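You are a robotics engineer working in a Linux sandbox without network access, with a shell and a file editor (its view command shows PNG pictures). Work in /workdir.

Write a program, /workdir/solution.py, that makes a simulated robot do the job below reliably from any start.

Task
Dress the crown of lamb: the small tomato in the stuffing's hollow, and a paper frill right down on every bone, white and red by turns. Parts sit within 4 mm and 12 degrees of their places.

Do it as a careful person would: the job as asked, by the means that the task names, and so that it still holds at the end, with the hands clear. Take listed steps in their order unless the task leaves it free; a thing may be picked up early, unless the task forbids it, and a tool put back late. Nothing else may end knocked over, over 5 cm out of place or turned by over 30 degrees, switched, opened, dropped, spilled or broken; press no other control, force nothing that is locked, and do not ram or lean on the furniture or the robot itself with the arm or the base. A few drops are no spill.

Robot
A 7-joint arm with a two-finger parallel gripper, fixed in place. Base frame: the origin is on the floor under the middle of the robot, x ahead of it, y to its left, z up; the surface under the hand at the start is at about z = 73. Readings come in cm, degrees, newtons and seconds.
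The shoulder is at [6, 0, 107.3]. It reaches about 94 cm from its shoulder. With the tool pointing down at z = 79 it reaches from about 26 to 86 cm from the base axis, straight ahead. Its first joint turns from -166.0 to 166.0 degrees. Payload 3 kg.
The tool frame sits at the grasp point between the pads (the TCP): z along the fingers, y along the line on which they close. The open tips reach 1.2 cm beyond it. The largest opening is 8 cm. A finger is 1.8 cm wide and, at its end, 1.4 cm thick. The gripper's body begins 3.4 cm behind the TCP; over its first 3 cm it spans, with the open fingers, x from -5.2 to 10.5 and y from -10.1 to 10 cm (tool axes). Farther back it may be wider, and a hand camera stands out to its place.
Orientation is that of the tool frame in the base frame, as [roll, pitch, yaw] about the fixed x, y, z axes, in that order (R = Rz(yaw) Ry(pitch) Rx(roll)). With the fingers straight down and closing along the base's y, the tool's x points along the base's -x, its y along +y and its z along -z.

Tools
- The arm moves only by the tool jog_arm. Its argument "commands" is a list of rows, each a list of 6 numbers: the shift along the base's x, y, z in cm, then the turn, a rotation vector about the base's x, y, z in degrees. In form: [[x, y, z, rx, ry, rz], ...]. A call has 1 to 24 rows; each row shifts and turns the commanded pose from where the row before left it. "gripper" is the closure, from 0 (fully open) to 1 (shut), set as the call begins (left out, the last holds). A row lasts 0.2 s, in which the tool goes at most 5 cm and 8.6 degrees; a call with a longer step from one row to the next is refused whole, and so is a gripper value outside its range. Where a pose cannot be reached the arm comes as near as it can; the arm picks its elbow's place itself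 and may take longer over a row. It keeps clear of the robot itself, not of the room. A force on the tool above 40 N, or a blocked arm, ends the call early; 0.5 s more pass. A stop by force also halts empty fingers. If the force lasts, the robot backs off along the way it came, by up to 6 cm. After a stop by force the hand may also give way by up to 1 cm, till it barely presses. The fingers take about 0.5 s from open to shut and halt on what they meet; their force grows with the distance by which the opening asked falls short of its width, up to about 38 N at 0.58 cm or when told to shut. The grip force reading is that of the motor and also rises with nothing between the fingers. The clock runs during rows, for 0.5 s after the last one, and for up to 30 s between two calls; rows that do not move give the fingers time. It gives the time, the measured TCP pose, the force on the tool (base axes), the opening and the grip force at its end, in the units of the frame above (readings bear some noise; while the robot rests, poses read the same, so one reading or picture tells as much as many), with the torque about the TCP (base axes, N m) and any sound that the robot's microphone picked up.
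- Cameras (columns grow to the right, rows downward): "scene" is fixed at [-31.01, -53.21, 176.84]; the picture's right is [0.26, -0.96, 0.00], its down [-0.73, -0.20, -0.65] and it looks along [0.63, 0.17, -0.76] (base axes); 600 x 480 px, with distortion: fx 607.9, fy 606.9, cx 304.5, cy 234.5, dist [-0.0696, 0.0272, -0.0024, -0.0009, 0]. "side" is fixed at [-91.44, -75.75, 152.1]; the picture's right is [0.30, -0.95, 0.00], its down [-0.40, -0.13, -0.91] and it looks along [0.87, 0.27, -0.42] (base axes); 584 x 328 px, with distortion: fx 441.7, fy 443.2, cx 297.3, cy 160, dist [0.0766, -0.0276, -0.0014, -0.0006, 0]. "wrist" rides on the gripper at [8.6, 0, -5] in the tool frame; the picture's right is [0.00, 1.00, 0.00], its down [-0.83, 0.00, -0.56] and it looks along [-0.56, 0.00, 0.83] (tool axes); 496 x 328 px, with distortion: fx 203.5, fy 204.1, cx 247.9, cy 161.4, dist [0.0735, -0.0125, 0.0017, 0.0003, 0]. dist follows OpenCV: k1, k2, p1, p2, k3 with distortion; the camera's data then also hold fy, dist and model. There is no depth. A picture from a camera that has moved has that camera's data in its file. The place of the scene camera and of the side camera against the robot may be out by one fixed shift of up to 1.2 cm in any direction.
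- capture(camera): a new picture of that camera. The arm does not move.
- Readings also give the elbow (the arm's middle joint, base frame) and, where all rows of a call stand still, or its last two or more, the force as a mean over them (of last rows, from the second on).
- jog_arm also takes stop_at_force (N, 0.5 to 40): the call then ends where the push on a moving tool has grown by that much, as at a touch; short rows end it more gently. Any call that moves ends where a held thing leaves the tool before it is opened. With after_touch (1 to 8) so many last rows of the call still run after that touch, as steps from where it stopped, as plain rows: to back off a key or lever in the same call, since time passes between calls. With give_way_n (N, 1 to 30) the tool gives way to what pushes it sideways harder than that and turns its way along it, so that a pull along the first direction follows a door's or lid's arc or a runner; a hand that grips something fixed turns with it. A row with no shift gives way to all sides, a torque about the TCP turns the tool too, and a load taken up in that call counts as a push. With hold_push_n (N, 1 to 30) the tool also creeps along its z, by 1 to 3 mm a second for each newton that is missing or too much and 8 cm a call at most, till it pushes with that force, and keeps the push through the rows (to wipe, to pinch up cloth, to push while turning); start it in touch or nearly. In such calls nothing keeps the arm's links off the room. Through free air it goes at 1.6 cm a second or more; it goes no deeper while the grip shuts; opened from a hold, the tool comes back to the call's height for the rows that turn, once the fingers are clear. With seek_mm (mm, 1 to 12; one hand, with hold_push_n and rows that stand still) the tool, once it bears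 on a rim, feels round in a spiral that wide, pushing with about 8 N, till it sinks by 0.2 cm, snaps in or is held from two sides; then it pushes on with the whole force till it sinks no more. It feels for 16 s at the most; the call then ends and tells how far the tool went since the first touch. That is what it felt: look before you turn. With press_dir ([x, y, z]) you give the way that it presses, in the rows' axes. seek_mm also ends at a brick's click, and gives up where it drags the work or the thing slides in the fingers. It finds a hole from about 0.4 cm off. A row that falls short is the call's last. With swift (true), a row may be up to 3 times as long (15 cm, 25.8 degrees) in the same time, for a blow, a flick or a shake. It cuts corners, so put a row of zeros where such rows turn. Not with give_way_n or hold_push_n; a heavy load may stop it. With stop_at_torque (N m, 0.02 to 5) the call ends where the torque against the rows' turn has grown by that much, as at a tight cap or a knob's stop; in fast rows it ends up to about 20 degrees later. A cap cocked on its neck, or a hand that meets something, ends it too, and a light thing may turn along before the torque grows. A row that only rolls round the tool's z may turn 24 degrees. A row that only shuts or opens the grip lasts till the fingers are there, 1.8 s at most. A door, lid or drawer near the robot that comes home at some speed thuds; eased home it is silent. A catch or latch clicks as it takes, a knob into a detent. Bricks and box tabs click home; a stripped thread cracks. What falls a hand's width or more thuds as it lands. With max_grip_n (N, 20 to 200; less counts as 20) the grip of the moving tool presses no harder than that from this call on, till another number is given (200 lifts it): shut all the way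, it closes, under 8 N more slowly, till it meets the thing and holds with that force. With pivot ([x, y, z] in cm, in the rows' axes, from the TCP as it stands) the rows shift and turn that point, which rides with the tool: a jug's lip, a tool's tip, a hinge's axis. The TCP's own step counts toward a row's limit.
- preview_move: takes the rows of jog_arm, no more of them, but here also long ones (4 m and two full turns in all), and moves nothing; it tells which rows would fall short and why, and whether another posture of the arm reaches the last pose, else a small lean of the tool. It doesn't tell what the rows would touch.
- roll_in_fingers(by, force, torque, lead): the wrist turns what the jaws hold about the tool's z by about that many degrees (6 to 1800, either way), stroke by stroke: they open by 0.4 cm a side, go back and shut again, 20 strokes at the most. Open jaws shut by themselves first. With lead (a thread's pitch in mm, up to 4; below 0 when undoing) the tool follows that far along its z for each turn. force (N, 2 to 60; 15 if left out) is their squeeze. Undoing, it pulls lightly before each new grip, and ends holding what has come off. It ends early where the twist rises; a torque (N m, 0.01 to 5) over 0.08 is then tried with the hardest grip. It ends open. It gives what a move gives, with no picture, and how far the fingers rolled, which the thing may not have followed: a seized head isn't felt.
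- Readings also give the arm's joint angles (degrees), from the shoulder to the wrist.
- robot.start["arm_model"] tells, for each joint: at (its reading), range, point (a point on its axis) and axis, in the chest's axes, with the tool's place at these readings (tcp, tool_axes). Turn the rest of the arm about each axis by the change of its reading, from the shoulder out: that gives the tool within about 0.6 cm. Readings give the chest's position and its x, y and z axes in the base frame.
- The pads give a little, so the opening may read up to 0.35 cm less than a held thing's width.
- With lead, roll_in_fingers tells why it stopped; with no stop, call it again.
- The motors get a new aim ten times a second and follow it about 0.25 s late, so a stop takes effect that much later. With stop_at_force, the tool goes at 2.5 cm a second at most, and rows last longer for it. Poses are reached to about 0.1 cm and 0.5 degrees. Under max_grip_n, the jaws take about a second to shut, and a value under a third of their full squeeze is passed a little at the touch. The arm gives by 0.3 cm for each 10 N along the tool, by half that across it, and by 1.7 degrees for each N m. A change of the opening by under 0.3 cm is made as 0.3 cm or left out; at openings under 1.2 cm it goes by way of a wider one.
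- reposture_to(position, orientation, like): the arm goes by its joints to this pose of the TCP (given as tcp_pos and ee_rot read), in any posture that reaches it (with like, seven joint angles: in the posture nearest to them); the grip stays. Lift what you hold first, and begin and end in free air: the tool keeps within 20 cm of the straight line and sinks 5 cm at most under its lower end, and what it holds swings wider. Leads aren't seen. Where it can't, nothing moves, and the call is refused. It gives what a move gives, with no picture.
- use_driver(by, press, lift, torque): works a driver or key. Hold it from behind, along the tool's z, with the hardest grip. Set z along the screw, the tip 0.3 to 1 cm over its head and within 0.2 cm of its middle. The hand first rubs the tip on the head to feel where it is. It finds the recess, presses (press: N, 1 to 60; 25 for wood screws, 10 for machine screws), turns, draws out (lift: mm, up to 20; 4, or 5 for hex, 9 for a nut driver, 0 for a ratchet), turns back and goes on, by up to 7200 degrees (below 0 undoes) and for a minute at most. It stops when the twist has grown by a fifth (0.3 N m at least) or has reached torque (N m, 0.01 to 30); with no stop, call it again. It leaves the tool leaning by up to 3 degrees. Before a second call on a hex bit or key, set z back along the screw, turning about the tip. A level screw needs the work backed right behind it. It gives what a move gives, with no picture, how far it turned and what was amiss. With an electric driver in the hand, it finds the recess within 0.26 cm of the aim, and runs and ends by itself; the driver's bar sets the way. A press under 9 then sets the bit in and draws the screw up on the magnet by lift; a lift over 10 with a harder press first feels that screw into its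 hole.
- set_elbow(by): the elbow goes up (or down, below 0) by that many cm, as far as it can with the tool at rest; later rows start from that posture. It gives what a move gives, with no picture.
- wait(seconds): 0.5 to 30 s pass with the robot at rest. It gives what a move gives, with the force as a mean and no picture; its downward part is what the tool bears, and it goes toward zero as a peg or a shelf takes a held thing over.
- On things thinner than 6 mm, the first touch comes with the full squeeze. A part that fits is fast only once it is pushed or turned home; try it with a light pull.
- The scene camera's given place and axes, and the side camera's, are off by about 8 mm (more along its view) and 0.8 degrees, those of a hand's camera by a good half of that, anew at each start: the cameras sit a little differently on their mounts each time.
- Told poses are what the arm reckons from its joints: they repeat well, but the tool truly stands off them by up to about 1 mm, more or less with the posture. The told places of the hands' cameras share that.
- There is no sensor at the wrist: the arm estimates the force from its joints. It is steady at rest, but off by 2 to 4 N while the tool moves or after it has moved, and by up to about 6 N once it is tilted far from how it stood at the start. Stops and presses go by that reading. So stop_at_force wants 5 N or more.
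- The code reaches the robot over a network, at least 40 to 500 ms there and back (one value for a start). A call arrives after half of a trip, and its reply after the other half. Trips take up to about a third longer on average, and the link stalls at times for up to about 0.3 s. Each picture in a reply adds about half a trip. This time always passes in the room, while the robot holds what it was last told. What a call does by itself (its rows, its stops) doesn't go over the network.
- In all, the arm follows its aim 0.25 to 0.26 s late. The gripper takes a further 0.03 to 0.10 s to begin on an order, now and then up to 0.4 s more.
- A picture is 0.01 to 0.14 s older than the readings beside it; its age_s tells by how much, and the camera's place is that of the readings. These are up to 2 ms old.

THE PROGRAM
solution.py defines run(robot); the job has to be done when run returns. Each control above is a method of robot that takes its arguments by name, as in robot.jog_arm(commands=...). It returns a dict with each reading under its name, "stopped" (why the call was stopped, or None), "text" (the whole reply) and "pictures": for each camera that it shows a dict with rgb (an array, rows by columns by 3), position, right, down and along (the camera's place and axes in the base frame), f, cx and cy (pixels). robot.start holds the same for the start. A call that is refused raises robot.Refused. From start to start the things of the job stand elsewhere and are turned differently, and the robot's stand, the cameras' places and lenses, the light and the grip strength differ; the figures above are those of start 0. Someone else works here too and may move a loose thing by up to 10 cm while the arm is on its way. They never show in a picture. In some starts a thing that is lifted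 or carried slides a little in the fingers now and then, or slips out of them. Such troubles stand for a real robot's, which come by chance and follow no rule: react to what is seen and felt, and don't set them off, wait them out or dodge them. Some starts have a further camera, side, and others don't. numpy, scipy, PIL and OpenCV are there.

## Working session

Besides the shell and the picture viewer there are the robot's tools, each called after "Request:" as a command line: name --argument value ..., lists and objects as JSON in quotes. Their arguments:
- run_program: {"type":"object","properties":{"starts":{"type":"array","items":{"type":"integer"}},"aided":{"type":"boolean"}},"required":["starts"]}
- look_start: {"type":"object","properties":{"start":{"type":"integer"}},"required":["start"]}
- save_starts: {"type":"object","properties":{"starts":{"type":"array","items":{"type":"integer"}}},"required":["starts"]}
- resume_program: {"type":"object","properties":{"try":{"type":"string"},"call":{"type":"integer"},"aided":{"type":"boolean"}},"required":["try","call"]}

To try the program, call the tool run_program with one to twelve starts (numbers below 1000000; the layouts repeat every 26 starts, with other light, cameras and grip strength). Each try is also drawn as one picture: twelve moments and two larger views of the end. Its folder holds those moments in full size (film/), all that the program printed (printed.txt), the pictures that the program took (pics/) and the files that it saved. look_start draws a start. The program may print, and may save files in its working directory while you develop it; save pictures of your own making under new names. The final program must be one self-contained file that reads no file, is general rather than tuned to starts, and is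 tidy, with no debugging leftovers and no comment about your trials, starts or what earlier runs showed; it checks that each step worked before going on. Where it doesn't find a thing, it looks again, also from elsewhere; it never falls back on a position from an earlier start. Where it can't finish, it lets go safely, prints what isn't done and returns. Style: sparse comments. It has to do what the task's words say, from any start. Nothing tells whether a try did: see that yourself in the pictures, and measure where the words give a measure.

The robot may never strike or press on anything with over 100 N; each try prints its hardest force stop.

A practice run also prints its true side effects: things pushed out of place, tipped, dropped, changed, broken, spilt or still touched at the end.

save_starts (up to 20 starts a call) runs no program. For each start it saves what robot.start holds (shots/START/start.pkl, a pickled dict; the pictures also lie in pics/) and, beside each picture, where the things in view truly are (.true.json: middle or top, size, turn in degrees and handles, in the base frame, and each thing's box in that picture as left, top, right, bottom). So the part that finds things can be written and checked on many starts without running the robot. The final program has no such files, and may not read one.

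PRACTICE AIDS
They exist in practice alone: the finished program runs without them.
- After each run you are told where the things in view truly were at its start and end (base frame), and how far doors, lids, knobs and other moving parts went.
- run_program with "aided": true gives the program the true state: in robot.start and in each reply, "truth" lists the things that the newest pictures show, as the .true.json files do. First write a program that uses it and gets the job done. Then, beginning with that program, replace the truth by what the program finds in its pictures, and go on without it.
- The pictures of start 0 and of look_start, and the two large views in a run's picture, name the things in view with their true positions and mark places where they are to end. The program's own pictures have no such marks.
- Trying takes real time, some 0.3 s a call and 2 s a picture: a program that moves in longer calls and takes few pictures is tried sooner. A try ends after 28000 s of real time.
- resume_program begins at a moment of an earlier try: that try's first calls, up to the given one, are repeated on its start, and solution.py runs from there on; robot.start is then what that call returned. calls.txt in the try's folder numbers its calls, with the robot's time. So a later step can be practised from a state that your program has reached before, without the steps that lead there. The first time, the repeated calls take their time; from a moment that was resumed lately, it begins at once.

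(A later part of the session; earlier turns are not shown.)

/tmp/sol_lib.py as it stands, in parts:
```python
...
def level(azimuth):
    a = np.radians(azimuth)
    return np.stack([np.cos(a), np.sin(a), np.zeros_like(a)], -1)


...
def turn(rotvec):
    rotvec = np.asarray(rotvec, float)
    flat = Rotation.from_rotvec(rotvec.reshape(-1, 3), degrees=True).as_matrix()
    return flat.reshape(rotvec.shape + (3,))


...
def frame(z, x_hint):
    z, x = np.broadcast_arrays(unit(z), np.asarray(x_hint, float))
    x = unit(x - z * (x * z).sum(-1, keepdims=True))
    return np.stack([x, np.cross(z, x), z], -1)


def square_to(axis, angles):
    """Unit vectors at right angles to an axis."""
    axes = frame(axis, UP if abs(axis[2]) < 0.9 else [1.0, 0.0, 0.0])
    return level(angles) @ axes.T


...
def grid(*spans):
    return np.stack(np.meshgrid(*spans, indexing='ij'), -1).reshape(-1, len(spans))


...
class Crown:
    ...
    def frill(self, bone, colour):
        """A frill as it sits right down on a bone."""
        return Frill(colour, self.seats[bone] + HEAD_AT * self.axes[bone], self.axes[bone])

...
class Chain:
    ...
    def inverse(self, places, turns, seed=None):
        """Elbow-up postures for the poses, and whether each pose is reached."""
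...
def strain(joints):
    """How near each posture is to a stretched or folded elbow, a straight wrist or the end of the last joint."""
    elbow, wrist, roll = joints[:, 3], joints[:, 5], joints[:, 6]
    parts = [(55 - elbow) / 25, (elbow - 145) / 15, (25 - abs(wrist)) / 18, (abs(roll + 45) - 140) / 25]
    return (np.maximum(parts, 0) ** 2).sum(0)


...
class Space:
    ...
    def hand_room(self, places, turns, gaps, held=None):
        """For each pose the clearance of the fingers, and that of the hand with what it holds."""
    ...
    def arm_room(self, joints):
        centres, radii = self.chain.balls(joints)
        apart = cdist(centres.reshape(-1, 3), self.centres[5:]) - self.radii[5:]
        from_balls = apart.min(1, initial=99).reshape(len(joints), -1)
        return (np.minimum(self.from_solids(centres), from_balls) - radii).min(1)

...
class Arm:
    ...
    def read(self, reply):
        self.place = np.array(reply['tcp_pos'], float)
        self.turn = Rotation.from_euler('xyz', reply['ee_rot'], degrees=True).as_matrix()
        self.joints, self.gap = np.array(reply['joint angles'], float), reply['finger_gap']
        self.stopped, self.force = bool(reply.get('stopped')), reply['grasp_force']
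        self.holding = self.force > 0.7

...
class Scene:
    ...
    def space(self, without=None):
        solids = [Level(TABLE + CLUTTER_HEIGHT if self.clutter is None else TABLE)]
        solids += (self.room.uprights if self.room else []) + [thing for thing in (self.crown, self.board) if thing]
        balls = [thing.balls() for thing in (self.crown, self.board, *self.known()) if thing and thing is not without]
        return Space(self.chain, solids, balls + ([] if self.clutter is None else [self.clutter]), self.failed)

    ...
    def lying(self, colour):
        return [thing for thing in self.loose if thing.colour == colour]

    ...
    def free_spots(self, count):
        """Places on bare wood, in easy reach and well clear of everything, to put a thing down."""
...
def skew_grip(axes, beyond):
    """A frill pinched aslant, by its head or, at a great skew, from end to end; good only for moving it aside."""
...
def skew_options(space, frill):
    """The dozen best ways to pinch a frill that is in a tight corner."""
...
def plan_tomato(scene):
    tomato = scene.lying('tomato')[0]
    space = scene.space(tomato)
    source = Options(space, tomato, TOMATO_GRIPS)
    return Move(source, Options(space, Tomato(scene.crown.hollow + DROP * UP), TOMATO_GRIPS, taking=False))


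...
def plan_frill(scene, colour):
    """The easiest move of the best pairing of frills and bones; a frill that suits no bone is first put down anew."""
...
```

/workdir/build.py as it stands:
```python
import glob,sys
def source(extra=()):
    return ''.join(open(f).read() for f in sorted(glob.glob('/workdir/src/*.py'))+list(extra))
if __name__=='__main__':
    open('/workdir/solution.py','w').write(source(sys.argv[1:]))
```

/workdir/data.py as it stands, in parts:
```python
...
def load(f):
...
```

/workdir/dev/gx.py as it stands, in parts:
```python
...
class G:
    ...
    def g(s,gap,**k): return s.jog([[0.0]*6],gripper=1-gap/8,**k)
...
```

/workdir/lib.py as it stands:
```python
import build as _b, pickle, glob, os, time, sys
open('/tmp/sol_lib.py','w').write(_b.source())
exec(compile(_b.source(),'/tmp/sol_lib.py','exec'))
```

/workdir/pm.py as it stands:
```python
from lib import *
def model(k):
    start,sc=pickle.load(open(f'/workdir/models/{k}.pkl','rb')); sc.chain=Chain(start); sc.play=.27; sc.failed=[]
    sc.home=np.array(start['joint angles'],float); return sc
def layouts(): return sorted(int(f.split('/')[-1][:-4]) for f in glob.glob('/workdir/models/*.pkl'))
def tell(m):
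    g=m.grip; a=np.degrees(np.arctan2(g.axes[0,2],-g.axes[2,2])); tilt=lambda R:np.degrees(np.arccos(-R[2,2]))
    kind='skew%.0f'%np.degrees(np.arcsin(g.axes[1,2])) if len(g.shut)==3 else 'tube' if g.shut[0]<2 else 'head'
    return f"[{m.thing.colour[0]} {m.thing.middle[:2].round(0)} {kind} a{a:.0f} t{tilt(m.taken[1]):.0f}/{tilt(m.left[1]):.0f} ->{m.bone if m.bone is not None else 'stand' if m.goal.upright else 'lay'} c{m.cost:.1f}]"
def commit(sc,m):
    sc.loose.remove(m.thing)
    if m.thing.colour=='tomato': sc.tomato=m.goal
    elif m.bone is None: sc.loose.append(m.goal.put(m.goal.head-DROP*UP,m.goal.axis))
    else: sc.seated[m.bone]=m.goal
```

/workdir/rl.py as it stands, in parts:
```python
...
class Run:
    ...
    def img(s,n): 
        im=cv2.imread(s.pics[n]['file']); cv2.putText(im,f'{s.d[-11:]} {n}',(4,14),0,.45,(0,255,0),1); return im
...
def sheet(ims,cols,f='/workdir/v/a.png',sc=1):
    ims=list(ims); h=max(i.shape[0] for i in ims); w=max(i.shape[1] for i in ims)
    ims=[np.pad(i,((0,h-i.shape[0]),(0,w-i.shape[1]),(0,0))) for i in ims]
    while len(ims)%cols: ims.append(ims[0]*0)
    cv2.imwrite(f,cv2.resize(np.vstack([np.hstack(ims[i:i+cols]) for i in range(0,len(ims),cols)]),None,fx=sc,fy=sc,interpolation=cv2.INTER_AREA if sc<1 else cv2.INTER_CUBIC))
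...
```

```bash
cd /workdir && cat runs/020_start25/notes.txt | grep -v " ok " | sed -n 1,200p | cut -c1-200 | awk '$1>=255 && $1<=400'; cat rl.py
```

```text
 259 t445/415 gripped true-exp [-0.07 -0.07 -0.04] tilt 2/0 gap 2.44 f 9.5
 265 t453/423 arrived true-exp [ 0.01 -0.01 -0.07] tilt 15/16 gap 2.44 f 9.5
 267 t456/426 entered true-exp [ 0.03 -0.06 -0.11] tilt 14/16 gap 2.44 f 9.5
 271 t461/432 left true-exp [-0.05  0.09  0.  ] tilt 16/16 gap 3.64 f 0.0
 271 t461/438 move white [58.  10.5 74.1] ax[-0.59 -0.8   0.12] skew79 a92 t42/42 ->[ 37.  -33.1  74.2] c8.5
 275 t478/445 hover thing [ 0.07 -0.   -0.01] seen [ 0.05  0.01 -0.01] share 0.58 fill 1.0
 275 t485/449 TROUBLE the hand met something on its way down
 290 t508/462 crown [64.62 -3.08 -0.27 64.6  -3.07] [ 0.03 -0.03  0.44 -0.64  0.16  0.43] 0.72
 339 t563/507   guess white [ 71.6 -33.8  78. ] [-0.   0.1 -1. ] share 0.41
 339 t563/510   guess red [66.7 16.2 75.5] [-0.15 -0.02  0.99] share 0.57
 339 t563/510   guess red [66.8 16.2 76.4] [ 0. -0. -1.] share 0.49
 339 t563/515   guess white [58.  10.6 74.1] [-0.59 -0.8   0.12] share 0.53
 339 t563/515   guess white [58.  10.6 74.1] [-0.59 -0.8   0.12] share 0.53
 339 t563/515   guess white [53.7  8.7 77.1] [ 0.47 -0.31 -0.83] share 0.53
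 339 t563/515   guess white [58.   9.8 75.4] [-0.47 -0.82  0.32] share 0.48
 347 t588/529   examined white [58.  10.5 74.1] [-0.58 -0.8   0.12] 0.61
 347 t588/529 surveyed loose [0, 1, 6] wanted [0, 1, 6] board True clutter 671
 347 t588/540 move red [66.6 16.2 76.4] ax[-0. -0.  1.] head a0 t0/16 ->9 c0.0
 351 t608/551 hover thing [ 0.12 -0.09 -0.  ] seen [ 0.05 -0.11 -0.  ] share 0.58 fill 0.95
 356 t614/556 gripped true-exp [ 0.19  0.04 -0.06] tilt 0/0 gap 2.42 f 9.8
 360 t623/564 arrived true-exp [ 0.19  0.07 -0.08] tilt 16/16 gap 2.42 f 8.7
 362 t625/567 entered true-exp [ 0.15 -0.03 -0.08] tilt 16/16 gap 2.42 f 9.2
 366 t632/572 left true-exp [-0.18  0.15  0.  ] tilt 16/16 gap 3.62 f 0.0
 366 t632/581 move white [58.  10.5 74.1] ax[-0.58 -0.8   0.12] skew-65 a-85 t12/12 ->[ 37.  -33.1  74.2] c6.7
 369 t643/587 hover thing [ 0.06 -0.02 -0.01] seen [ 0.1   0.03 -0.01] share 0.41 fill 1.0
 374 t650/592 gripped true-exp [ 0.03  0.04 -0.09] tilt 84/83 gap 4.82 f 8.4
 379 t661/605 arrived true-exp [ 0.01 -0.02 -0.14] tilt 84/83 gap 4.82 f 7.8
 390 t678/618   examined white [ 37.  -33.2  74.1] [0.99 0.01 0.12] 0.48
 390 t678/619 move white [ 37.  -33.2  74.1] ax[0.99 0.01 0.12] head a-45 t38/47 ->6 c1.2
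 393 t682/621 hover thing [-0.   -0.06 -0.01] seen [-0.04 -0.06 -0.01] share 0.51 fill 1.0
 396 t687/625 gripped true-exp [ 0.01 -0.06 -0.07] tilt 83/83 gap 2.4 f 7.8
 400 t696/635 arrived true-exp [ 0.03 -0.   -0.02] tilt 17/16 gap 2.4 f 7.2
from lib import *
import json
class Run:
    def __init__(s,name):
        s.d=glob.glob(f'/workdir/runs/{name}')[0]; s.start,s.log=pickle.load(open(s.d+'/log.pkl','rb'))
        F=sorted((f for f in glob.glob(s.d+'/pics/*.png') if '/000_' not in f),key=lambda f:int(f.split('/')[-1].split('_')[0]))
        P=[e for e in s.log if e['kind']=='pic']; assert len(P)==len(F),(len(P),len(F))
        s.pics={e['n']:dict(e,file=f) for e,f in zip(P,F)}; s.notes=[e for e in s.log if e['kind']=='note']
        sc=[e['scene'] for e in s.notes if 'scene' in e]; s.scene=sc[0]; s.crown=Crown(s.scene['crown'])
    def pose(s,n):
        L=s.pics[n]['last']; return np.array(L['tcp_pos']),Rotation.from_euler('xyz',L['ee_rot'],degrees=True).as_matrix(),L['finger_gap']
    def view(s,n):
        e=s.pics[n]; j=json.load(open(e['file'][:-4]+'.json')); j['rgb']=cv2.imread(e['file'])[...,::-1].copy(); v=View(j)
        p,R,g=s.pose(n); v.correct(s.scene['mount']); v.hide(finger_corners(g)@R.T+p,7); v.sort_colours(s.scene['wood']); v.n=n; return v
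    def img(s,n): 
        im=cv2.imread(s.pics[n]['file']); cv2.putText(im,f'{s.d[-11:]} {n}',(4,14),0,.45,(0,255,0),1); return im
    def truth(s,n,name=('paper frill','small tomato')): return [t for t in s.pics[n]['truth'] if t['name'] in name]
    def tagged(s,tag): return [e for e in s.notes if e['tag']==tag]
def gray(a,lo,hi): return cv2.cvtColor(np.clip((a-lo)/(hi-lo)*255,0,255).astype('u1'),cv2.COLOR_GRAY2BGR)
def sheet(ims,cols,f='/workdir/v/a.png',sc=1):
    ims=list(ims); h=max(i.shape[0] for i in ims); w=max(i.shape[1] for i in ims)
    ims=[np.pad(i,((0,h-i.shape[0]),(0,w-i.shape[1]),(0,0))) for i in ims]
    while len(ims)%cols: ims.append(ims[0]*0)
    cv2.imwrite(f,cv2.resize(np.vstack([np.hstack(ims[i:i+cols]) for i in range(0,len(ims),cols)]),None,fx=sc,fy=sc,interpolation=cv2.INTER_AREA if sc<1 else cv2.INTER_CUBIC))
def thing(d): return Tomato(d['head']) if d['colour']=='tomato' else Frill(d['colour'],d['head'],d['axis'])
def runs(*pats): return [Run(d.split('/')[-1]) for p in pats for d in sorted(glob.glob(f'/workdir/runs/{p}*')) if os.path.exists(d+'/log.pkl')]
if __name__=='__main__':
    ims=[]
    for a in sys.argv[3:]:
        r,ns=a.split(':'); R=Run(r); ims+=[R.img(int(n)) for n in ns.split(',')]
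    sheet(ims,int(sys.argv[1]),sc=float(sys.argv[2]))
```

View /workdir/runs/020_start25/film.png

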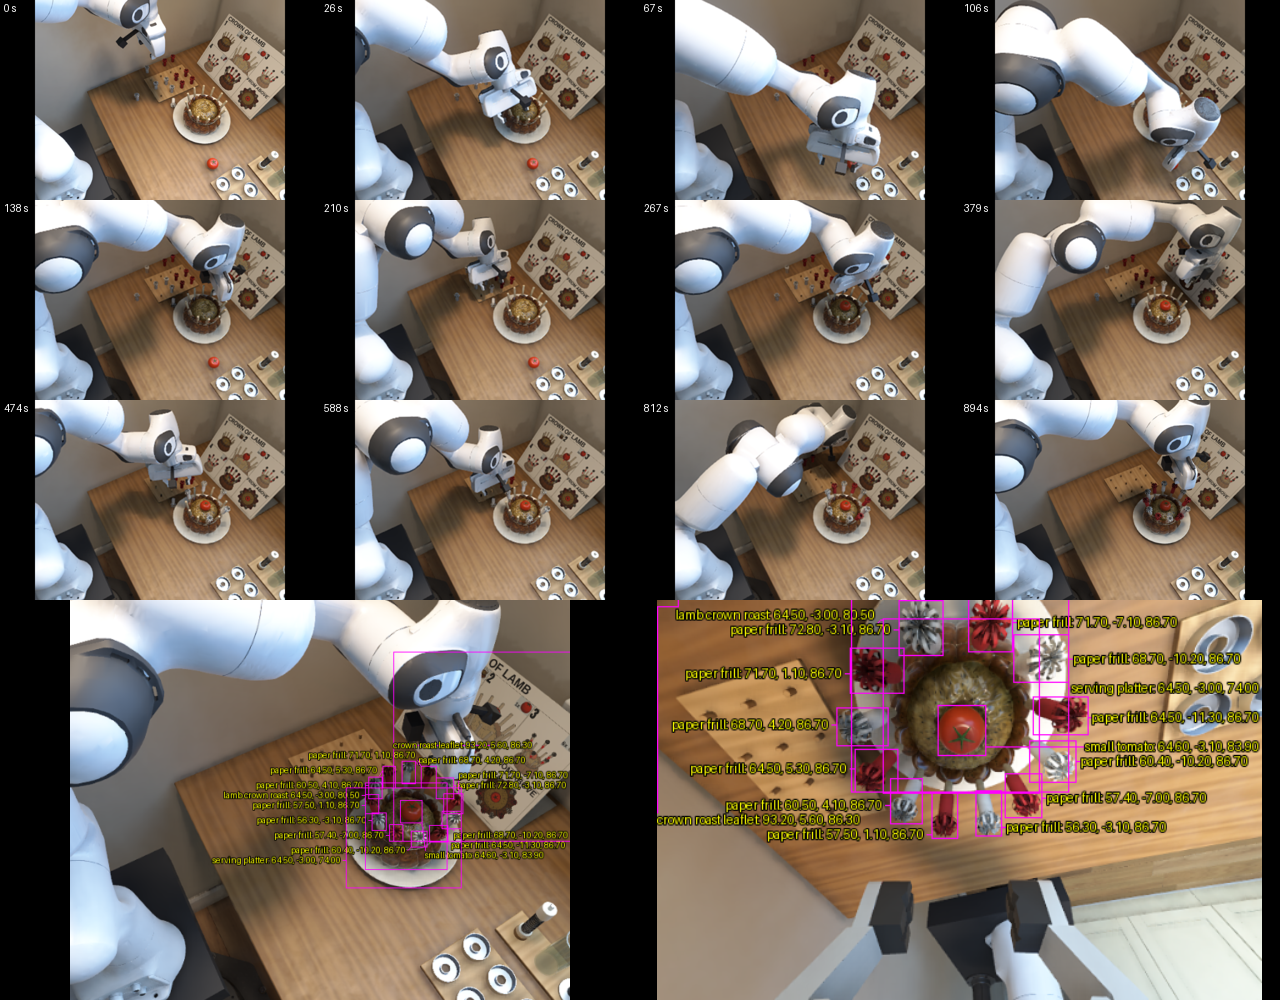

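```bash
cd /workdir && python - <<'E'
from rl import *
r=Run('020_start25')
ns=[n for n in r.pics if 340<=n<=379]; print(ns)
sheet([r.img(n) for n in ns[:3]+[369,374,275] if n in r.pics],3,sc=1)
import json
t=json.load(open(glob.glob('/workdir/shots/25/**/*scene*.true.json',recursive=True)[0]))
print(t if not isinstance(t,list) else [(x['name'],x['centre'],x.get('tilt'),x.get('turn')) for x in t])
E
```

```text
[343, 345, 347, 351, 356, 360, 362, 366, 369, 374, 379]
{'time_s': 0.0, 'things': [{'name': 'paper frill', 'centre': [44.2, 21.4, 75.4], 'size': [2.6, 2.6, 4.8], 'yaw': 52.0, 'tilt': 0, 'foot_top_z': [73.0, 77.8], 'box': [237, 223, 251, 243]}, {'name': 'paper frill', 'centre': [67.5, 34.4, 75.4], 'size': [2.6, 2.6, 4.8], 'yaw': -150.0, 'tilt': 0, 'foot_top_z': [73.0, 77.8], 'box': [305, 140, 317, 159]}, {'name': 'paper frill', 'centre': [55.2, 22.3, 76.4], 'size': [2.6, 2.6, 4.8], 'yaw': 88.0, 'tilt': 0, 'foot_top_z': [74.0, 78.8], 'box': [283, 194, 297, 215]}, {'name': 'paper frill', 'centre': [66.7, 21.8, 76.4], 'size': [2.6, 2.6, 4.8], 'yaw': 88.0, 'tilt': 0, 'foot_top_z': [74.0, 78.8], 'box': [333, 174, 346, 194]}, {'name': 'paper frill', 'centre': [57.9, 10.5, 74.1], 'size': [2.6, 2.6, 4.8], 'yaw': -40.0, 'tilt': 83, 'foot_top_z': [72.0, 76.2], 'box': [325, 235, 339, 258]}, {'name': 'paper frill', 'centre': [66.5, 16.2, 76.4], 'size': [2.6, 2.6, 4.8], 'yaw': 88.0, 'tilt': 0, 'foot_top_z': [74.0, 78.8], 'box': [346, 193, 360, 213]}, {'name': 'paper frill', 'centre': [56.9, 34.9, 75.4], 'size': [2.6, 2.6, 4.8], 'yaw': 148.0, 'tilt': 0, 'foot_top_z': [73.0, 77.8], 'box': [263, 156, 275, 176]}, {'name': 'paper frill', 'centre': [72.9, 34.9, 75.4], 'size': [2.6, 2.6, 4.8], 'yaw': 130.0, 'tilt': 0, 'foot_top_z': [73.0, 77.8], 'box': [325, 130, 337, 150]}, {'name':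 'paper frill', 'centre': [60.9, 22.1, 76.4], 'size': [2.6, 2.6, 4.8], 'yaw': 88.0, 'tilt': 0, 'foot_top_z': [74.0, 78.8], 'box': [309, 184, 322, 205]}, {'name': 'paper frill', 'centre': [72.5, 21.6, 76.4], 'size': [2.6, 2.6, 4.8], 'yaw': 88.0, 'tilt': 0, 'foot_top_z': [74.0, 78.8], 'box': [357, 164, 370, 185]}, {'name': 'paper frill', 'centre': [60.7, 16.5, 76.4], 'size': [2.6, 2.6, 4.8], 'yaw': 88.0, 'tilt': 0, 'foot_top_z': [74.0, 78.8], 'box': [322, 203, 335, 223]}, {'name': 'paper frill', 'centre': [72.3, 16.0, 76.4], 'size': [2.6, 2.6, 4.8], 'yaw': 88.0, 'tilt': 0, 'foot_top_z': [74.0, 78.8], 'box': [370, 182, 384, 203]}, {'name': 'small tomato', 'centre': [55.4, -22.7, 74.8], 'size': [4.6, 4.6, 3.6], 'yaw': 64.0, 'tilt': 0, 'foot_top_z': [73.0, 76.6], 'box': [412, 379, 441, 407]}, {'name': 'frill board', 'centre': [63.8, 22.0, 74.3], 'size': [16.5, 23.0, 2.6], 'yaw': -92.0, 'tilt': 0, 'foot_top_z': [73.0, 75.6], 'box': [262, 154, 393, 248]}, {'name': 'lamb crown roast', 'centre': [64.5, -3.0, 80.5], 'size': [17.5, 17.5, 13.8], 'yaw': -90.0, 'tilt': 0, 'foot_top_z': [73.6, 87.4], 'box': [354, 204, 462, 323]}, {'name': 'serving platter', 'centre': [64.5, -3.0, 74.0], 'size': [26.0, 26.0, 2.0], 'yaw': 90.0, 'tilt': 0, 'foot_top_z': [73.0, 75.0], 'box': [331, 225, 469, 345]}]}
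```

View /workdir/v/a.png

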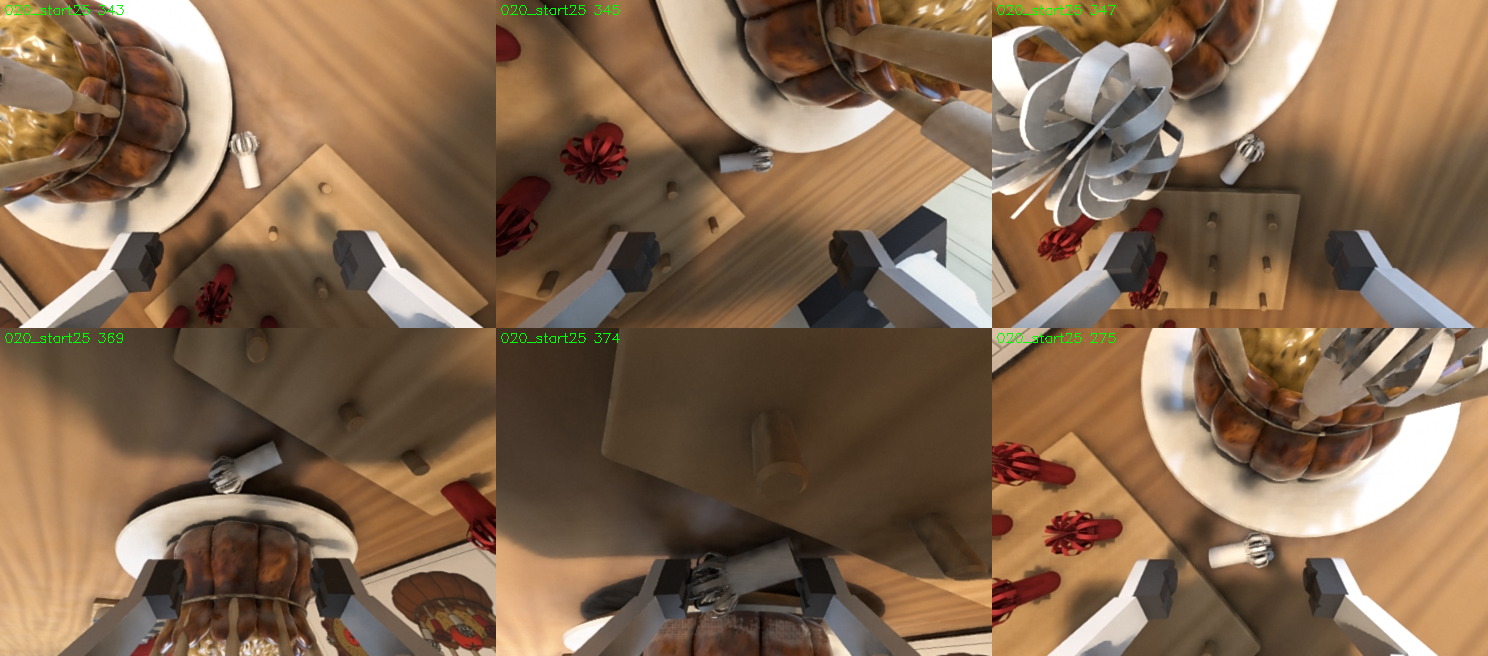

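```bash
cd /workdir && cat > t_x.py <<'E'
from pm import *
sc=model(25)
f=[t for t in sc.loose if not t.upright and t.axis[2]<0.5][0]; print(f.middle,f.axis,f.head,f.foot,sc.crown.values,sc.board.values)
sc.loose=[f]
sp=sc.space(f)
yaw,lean,tip=grid(np.arange(0.,360,3.75),np.arange(-48.,49,6),[0,-6,6,-12,12,-18,18]).T
turns=frame(-UP,level(yaw))@turn(np.outer(lean,[0,1,0]))@turn(np.outer(tip,[1,0,0]))
own=frame(f.axis,square_to(f.axis,0.))
rows=[]
for beyond in (0.5,0.8,1.0):
  G=[skew_grip(t.T@own,beyond) for t in turns]
  for dx in (-.4,0,.4):
    for margin in (0.9,0.5):
        H=np.array([g.head for g in G])+[dx,0,0]; P=f.head-np.einsum('nij,nj->ni',turns,H); gaps=np.array([g.taking for g in G])-0.9+margin
        sk=np.degrees(np.arcsin([abs(g.axes[1,2]) for g in G]))
        fi,ha=sp.hand_room(P,turns,gaps)
        live=np.flatnonzero((fi>-.2)&(ha>0))
        for d in (1.2,3,7):
            a,b=sp.hand_room(P[live]+d*UP,turns[live],gaps[live]); fi[live]=np.minimum(fi[live],a); ha[live]=np.minimum(ha[live],b)
        q=np.minimum(fi*2,ha)
        for lo,hi in((0,44),(44,58),(58,91)):
            k=np.argmax(np.where((sk>=lo)&(sk<hi),q,-9))
            print(beyond,dx,margin,'skew %.0f yaw %.0f lean %.0f tip %.0f'%(sk[k],yaw[k],lean[k],tip[k]),'f %.2f h %.2f'%(fi[k],ha[k]),end=' | ')
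        print()
E
time python t_x.py
```

```text
[58.01377321 10.49772503 74.08514886] [-0.58595901 -0.80112721  0.12184919] [57.07623879  9.21592149 74.28010757] [59.42007485 12.42043034 73.79271081] [64.60700896 -3.08104163 -0.2241696  64.60957234 -3.06326052] [ 63.95833166  21.92339631 177.28823525]
0.5 -0.4 0.9 skew 43 yaw 98 lean 0 tip 0 f 0.42 h 1.04 | 0.5 -0.4 0.9 skew 58 yaw 112 lean 0 tip 0 f 0.41 h 1.29 | 0.5 -0.4 0.9 skew 62 yaw 116 lean 0 tip 0 f 0.31 h 1.23 | 
0.5 -0.4 0.5 skew 43 yaw 98 lean 0 tip 0 f 0.47 h 1.04 | 0.5 -0.4 0.5 skew 58 yaw 112 lean 0 tip 0 f 0.41 h 1.29 | 0.5 -0.4 0.5 skew 62 yaw 116 lean 0 tip 0 f 0.41 h 1.23 | 
0.5 0 0.9 skew 44 yaw 98 lean 0 tip 6 f 0.06 h 0.33 | 0.5 0 0.9 skew 58 yaw 112 lean 0 tip 0 f 0.41 h 0.89 | 0.5 0 0.9 skew 62 yaw 116 lean 0 tip 0 f 0.42 h 0.83 | 
0.5 0 0.5 skew 44 yaw 98 lean 0 tip 6 f 0.08 h 0.33 | 0.5 0 0.5 skew 58 yaw 112 lean 0 tip 0 f 0.41 h 0.89 | 0.5 0 0.5 skew 62 yaw 116 lean 0 tip 0 f 0.42 h 0.83 | 
0.5 0.4 0.9 skew 43 yaw 278 lean 18 tip 0 f 0.05 h -0.14 | 0.5 0.4 0.9 skew 58 yaw 112 lean -6 tip 0 f 0.36 h 1.09 | 0.5 0.4 0.9 skew 65 yaw 120 lean -6 tip 0 f 0.39 h 0.94 | 
0.5 0.4 0.5 skew 43 yaw 278 lean 18 tip 0 f 0.05 h -0.14 | 0.5 0.4 0.5 skew 58 yaw 112 lean -6 tip 0 f 0.36 h 1.09 | 0.5 0.4 0.5 skew 65 yaw 120 lean -6 tip 0 f 0.39 h 0.94 | 
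0.8 -0.4 0.9 skew 43 yaw 98 lean 0 tip 0 f 0.42 h 1.04 | 0.8 -0.4 0.9 skew 51 yaw 105 lean 0 tip 0 f 0.69 h 1.32 | 0.8 -0.4 0.9 skew 62 yaw 116 lean -12 tip 0 f 0.41 h 2.18 | 
0.8 -0.4 0.5 skew 43 yaw 98 lean 0 tip 0 f 0.47 h 1.04 | 0.8 -0.4 0.5 skew 51 yaw 105 lean 0 tip 0 f 0.69 h 1.32 | 0.8 -0.4 0.5 skew 62 yaw 116 lean -12 tip 0 f 0.46 h 2.18 | 
0.8 0 0.9 skew 44 yaw 101 lean 0 tip -12 f 0.22 h 1.28 | 0.8 0 0.9 skew 58 yaw 112 lean -6 tip 0 f 0.62 h 1.49 | 0.8 0 0.9 skew 62 yaw 116 lean -6 tip 0 f 0.63 h 1.43 | 
0.8 0 0.5 skew 44 yaw 101 lean 0 tip -12 f 0.26 h 1.28 | 0.8 0 0.5 skew 58 yaw 112 lean -6 tip 0 f 0.62 h 1.49 | 0.8 0 0.5 skew 62 yaw 116 lean -6 tip 0 f 0.63 h 1.43 | 
0.8 0.4 0.9 skew 43 yaw 278 lean 24 tip 0 f 0.18 h 0.71 | 0.8 0.4 0.9 skew 58 yaw 112 lean -12 tip 0 f 0.62 h 1.74 | 0.8 0.4 0.9 skew 62 yaw 116 lean -12 tip 0 f 0.63 h 1.68 | 
0.8 0.4 0.5 skew 43 yaw 278 lean 24 tip 0 f 0.18 h 0.71 | 0.8 0.4 0.5 skew 58 yaw 112 lean -12 tip 0 f 0.62 h 1.74 | 0.8 0.4 0.5 skew 62 yaw 116 lean -12 tip 0 f 0.63 h 1.68 | 
1.0 -0.4 0.9 skew 43 yaw 98 lean -6 tip -6 f 0.45 h 1.89 | 1.0 -0.4 0.9 skew 54 yaw 109 lean -6 tip 0 f 0.76 h 1.92 | 1.0 -0.4 0.9 skew 60 yaw 116 lean 0 tip -6 f 0.50 h 1.26 | 
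1.0 -0.4 0.5 skew 43 yaw 98 lean -6 tip -6 f 0.48 h 1.89 | 1.0 -0.4 0.5 skew 54 yaw 109 lean -6 tip 0 f 0.77 h 1.92 | 1.0 -0.4 0.5 skew 60 yaw 116 lean 0 tip -6 f 0.52 h 1.26 | 
1.0 0 0.9 skew 44 yaw 101 lean 0 tip -12 f 0.26 h 1.35 | 1.0 0 0.9 skew 51 yaw 105 lean -6 tip 0 f 0.80 h 1.53 | 1.0 0 0.9 skew 62 yaw 116 lean -12 tip 0 f 0.72 h 2.13 | 
1.0 0 0.5 skew 44 yaw 101 lean 0 tip -12 f 0.26 h 1.35 | 1.0 0 0.5 skew 51 yaw 105 lean -6 tip 0 f 0.80 h 1.53 | 1.0 0 0.5 skew 62 yaw 116 lean -12 tip 0 f 0.74 h 2.13 | 
1.0 0.4 0.9 skew 43 yaw 278 lean 24 tip 0 f 0.36 h 0.74 | 1.0 0.4 0.9 skew 58 yaw 112 lean -12 tip 0 f 0.77 h 1.81 | 1.0 0.4 0.9 skew 62 yaw 116 lean -12 tip 0 f 0.82 h 1.76 | 
1.0 0.4 0.5 skew 43 yaw 278 lean 24 tip 0 f 0.36 h 0.74 | 1.0 0.4 0.5 skew 58 yaw 112 lean -12 tip 0 f 0.74 h 1.81 | 1.0 0.4 0.5 skew 62 yaw 116 lean -12 tip 0 f 0.82 h 1.76 | 
real	0m25.372s
user	0m24.113s
sys	0m1.460s
```

```bash
cd /workdir && python t_plan.py 25; cat > t_x.py <<'E'
from pm import *
sc=model(25)
f=[t for t in sc.loose if not t.upright and t.axis[2]<0.5][0]
print([(t.colour,t.middle.round(1)) for t in sc.loose])
for dressed in (0,1):
  sc.loose=[f]
  if dressed: sc.seated={b:sc.crown.frill(b,'red') for b in range(12)}
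  sp=sc.space(f)
  o=skew_options(sp,f); print(o.costs.round(1))
  own=frame(f.axis,square_to(f.axis,0.))
  for yaw in (112,116,120,296):
    t=frame(-UP,level(yaw)); g=skew_grip(t.T@own,0.8); P=f.head-t@g.head
    for d in (0,1.2,3,7):
        J,ok=sc.chain.inverse((P+d*UP)[None],t[None])
        print(yaw,d,np.round(sp.hand_room((P+d*UP)[None],t[None],g.taking),2).ravel(),J.round(0),ok,sp.arm_room(J).round(1),strain(J).round(1))
E
time python t_x.py
```

```text
25 11 47s INF[w [58. 10.] head a0 t83/16 ->7 cinf]
[('tomato', array([ 55.5, -22.8,  74.8])), ('white', array([44.2, 21.3, 75.4])), ('white', array([55.2, 22.3, 76.4])), ('white', array([61.1, 22. , 76.4])), ('white', array([57.1, 34.9, 75.4])), ('white', array([60.8, 16.4, 76.4])), ('red', array([73.1, 34.8, 75.4])), ('red', array([67.7, 34.4, 75.4])), ('red', array([72.7, 21.5, 76.4])), ('red', array([72.4, 15.9, 76.4])), ('red', array([66.9, 21.8, 76.4])), ('red', array([66.6, 16.2, 76.4])), ('white', array([58. , 10.5, 74.1]))]
[2.  2.2 2.1 2.4 2.5 2.6 2.7 2.8 3.  3.2 6.3 6.3]
112 0 [0.71 1.41] [[ 11.  33.  -0. 128.  -0.  19.  79.]] [ True] [5.5] [0.1]
112 1.2 [1.13 1.61] [[ 11.  31.  -0. 129.  -0.  20.  79.]] [ True] [6.5] [0.1]
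112 3 [1.71 1.11] [[ 11.  29.  -0. 129.  -0.  22.  79.]] [ True] [8.] [0.]
112 7 [5.  0.9] [[ 11.  23.  -0. 131.  -0.  27.  79.]] [ True] [11.6] [0.]
116 0 [0.68 1.39] [[ 11.  33.  -0. 128.  -0.  19.  75.]] [ True] [5.5] [0.1]
116 1.2 [1.15 1.55] [[ 11.  31.  -0. 129.  -0.  20.  75.]] [ True] [6.5] [0.1]
116 3 [1.72 1.06] [[ 11.  29.  -0. 129.  -0.  22.  75.]] [ True] [8.] [0.]
116 7 [5.   0.84] [[ 11.  23.  -0. 131.  -0.  27.  75.]] [ True] [11.6] [0.]
120 0 [0.46 1.32] [[ 11.  33.  -0. 128.  -0.  19.  71.]] [ True] [5.5] [0.1]
120 1.2 [1.04 1.46] [[ 11.  31.  -0. 129.  -0.  20.  71.]] [ True] [6.5] [0.1]
120 3 [1.74 0.97] [[ 11.  29.  -0. 129.  -0.  22.  71.]] [ True] [8.] [0.]
120 7 [5.   0.75] [[ 11.  23.  -0. 131.  -0.  27.  71.]] [ True] [11.6] [0.]
296 0 [ 0.68 -3.38] [[  11.   33.   -0.  128.   -0.   19. -105.]] [ True] [5.5] [0.1]
296 1.2 [ 1.15 -2.18] [[  11.   31.   -0.  129.   -0.   20. -105.]] [ True] [6.5] [0.1]
296 3 [ 1.72 -0.91] [[  11.   29.   -0.  129.   -0.   22. -105.]] [ True] [8.] [0.]
296 7 [5.   0.25] [[  11.   23.   -0.  131.   -0.   27. -105.]] [ True] [11.6] [0.]
[2.4 2.8 3.2 3.4 3.3 3.4 6.9 7.3 7.2 7.3 7.6 7.6]
112 0 [0.71 0.91] [[ 11.  33.  -0. 128.  -0.  19.  79.]] [ True] [4.] [0.1]
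112 1.2 [1.13 0.91] [[ 11.  31.  -0. 129.  -0.  20.  79.]] [ True] [4.9] [0.1]
112 3 [1.71 0.8 ] [[ 11.  29.  -0. 129.  -0.  22.  79.]] [ True] [6.5] [0.]
112 7 [ 5.   -0.19] [[ 11.  23.  -0. 131.  -0.  27.  79.]] [ True] [10.1] [0.]
116 0 [0.68 0.85] [[ 11.  33.  -0. 128.  -0.  19.  75.]] [ True] [4.] [0.1]
116 1.2 [1.15 0.85] [[ 11.  31.  -0. 129.  -0.  20.  75.]] [ True] [4.9] [0.1]
116 3 [1.72 0.74] [[ 11.  29.  -0. 129.  -0.  22.  75.]] [ True] [6.5] [0.]
116 7 [ 5.   -0.25] [[ 11.  23.  -0. 131.  -0.  27.  75.]] [ True] [10.1] [0.]
120 0 [0.46 0.75] [[ 11.  33.  -0. 128.  -0.  19.  71.]] [ True] [3.9] [0.1]
120 1.2 [1.04 0.75] [[ 11.  31.  -0. 129.  -0.  20.  71.]] [ True] [4.9] [0.1]
120 3 [1.74 0.65] [[ 11.  29.  -0. 129.  -0.  22.  71.]] [ True] [6.5] [0.]
120 7 [ 4.84 -0.35] [[ 11.  23.  -0. 131.  -0.  27.  71.]] [ True] [10.1] [0.]
296 0 [ 0.68 -3.38] [[  11.   33.   -0.  128.   -0.   19. -105.]] [ True] [4.] [0.1]
296 1.2 [ 1.15 -2.18] [[  11.   31.   -0.  129.   -0.   20. -105.]] [ True] [4.9] [0.1]
296 3 [ 1.72 -1.24] [[  11.   29.   -0.  129.   -0.   22. -105.]] [ True] [6.5] [0.]
296 7 [ 5.   -0.29] [[  11.   23.   -0.  131.   -0.   27. -105.]] [ True] [10.1] [0.]
real	0m3.027s
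user	0m3.012s
sys	0m0.212s
```

```bash
cd /workdir && cat > t_x.py <<'E'
from pm import *
sc=model(25)
for col in COLOURS[:2]:
    for k in range(5 if col=='white' else 1):
        m=plan_tomato(sc) if col=='tomato' else plan_frill(sc,col); print(tell(m)); commit(sc,m)
f=sc.lying('white')[0]
print(sc.free_spots(3)); o=skew_options(sc.space(f),f); print(o.costs.round(1))
print(tell(plan_frill(sc,'white')))
for k in range(6):
    m=plan_frill(sc,'red'); print(tell(m)); commit(sc,m)
print(sc.free_spots(3)); o=skew_options(sc.space(f),f); print(o.costs.round(1))
print(tell(plan_frill(sc,'white')))
E
time python t_x.py
```

```text
[t [ 55. -23.] head a0 t0/0 ->stand c1.4]
[w [61. 22.] head a0 t0/16 ->1 c0.0]
[w [61. 16.] head a0 t0/16 ->9 c0.0]
[w [55. 22.] head a0 t0/16 ->3 c0.0]
[w [44. 21.] head a10 t10/12 ->11 c0.0]
[w [57. 35.] head a45 t45/32 ->5 c0.7]
[array([ 38.60957234, -33.06326052,  73.        ]), array([ 40.60957234, -21.06326052,  73.        ]), array([40.60957234, 16.93673948, 73.        ])]
[inf inf inf inf inf inf inf inf inf inf inf inf]
[w [58. 10.] head a0 t83/16 ->7 cinf]
[r [67. 22.] head a0 t0/16 ->4 c0.0]
[r [73. 22.] head a0 t0/16 ->0 c0.0]
[r [67. 16.] head a0 t0/16 ->10 c0.0]
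[r [72. 16.] head a0 t0/16 ->2 c0.0]
[r [73. 35.] head a-30 t30/43 ->8 c0.5]
[r [68. 34.] head a45 t45/49 ->6 c0.5]
[array([ 38.60957234, -33.06326052,  73.        ]), array([ 40.60957234, -21.06326052,  73.        ]), array([40.60957234, 16.93673948, 73.        ])]
[2.4 2.8 3.2 3.4 3.3 3.4 6.9 7.3 7.2 7.3 7.6 7.6]
[w [58. 10.] skew-65 a-85 t12/12 ->lay c7.2]
real	0m55.037s
user	0m52.950s
sys	0m2.267s
```

```bash
cd /workdir && python build.py dev/log.py && python -c "import ast;ast.parse(open('solution.py').read())" && cat rep.py
```

```text
import sys,re,glob
import numpy as np
for d in sorted(sum([glob.glob(f'/workdir/runs/{a}*') for a in sys.argv[1:]],[])):
    L=open(d+'/notes.txt').read().split('\n'); print('==',d.split('/')[-1],L[-2].split()[1],'moves',sum(' move ' in l for l in L))
    for l in L:
        odd=False
        m=re.search(r'true-exp \[(.*?)\] tilt (\d+)/(\d+)',l)
        if m:
            v=np.array(m.group(1).split(),float); odd=np.abs(v).max()>.27 or abs(int(m.group(2))-int(m.group(3)))>4
            s=re.search(r'short (\S+)',l); odd|=bool(s) and abs(float(s.group(1)))>.3
        elif ' hover ' in l:
            v=np.array(re.search(r'thing \[(.*?)\]',l).group(1).split(),float); odd=np.abs(v).max()>.27
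        elif ' move ' in l: odd=' head a' not in l or '->[' in l and 'tomato' not in l or float(l.split(' c')[-1])>2
        elif ' guess ' in l or 'examined' in l or ' ok ' in l: odd=False
        elif ' crown [' in l: odd=float(l.split()[-1])<.6
        elif 'surveyed' in l: odd='loose [1, 6, 6] wanted [1, 6, 6] board True' not in l
        else: odd=bool(l)
        if odd: print(l[:190])
```

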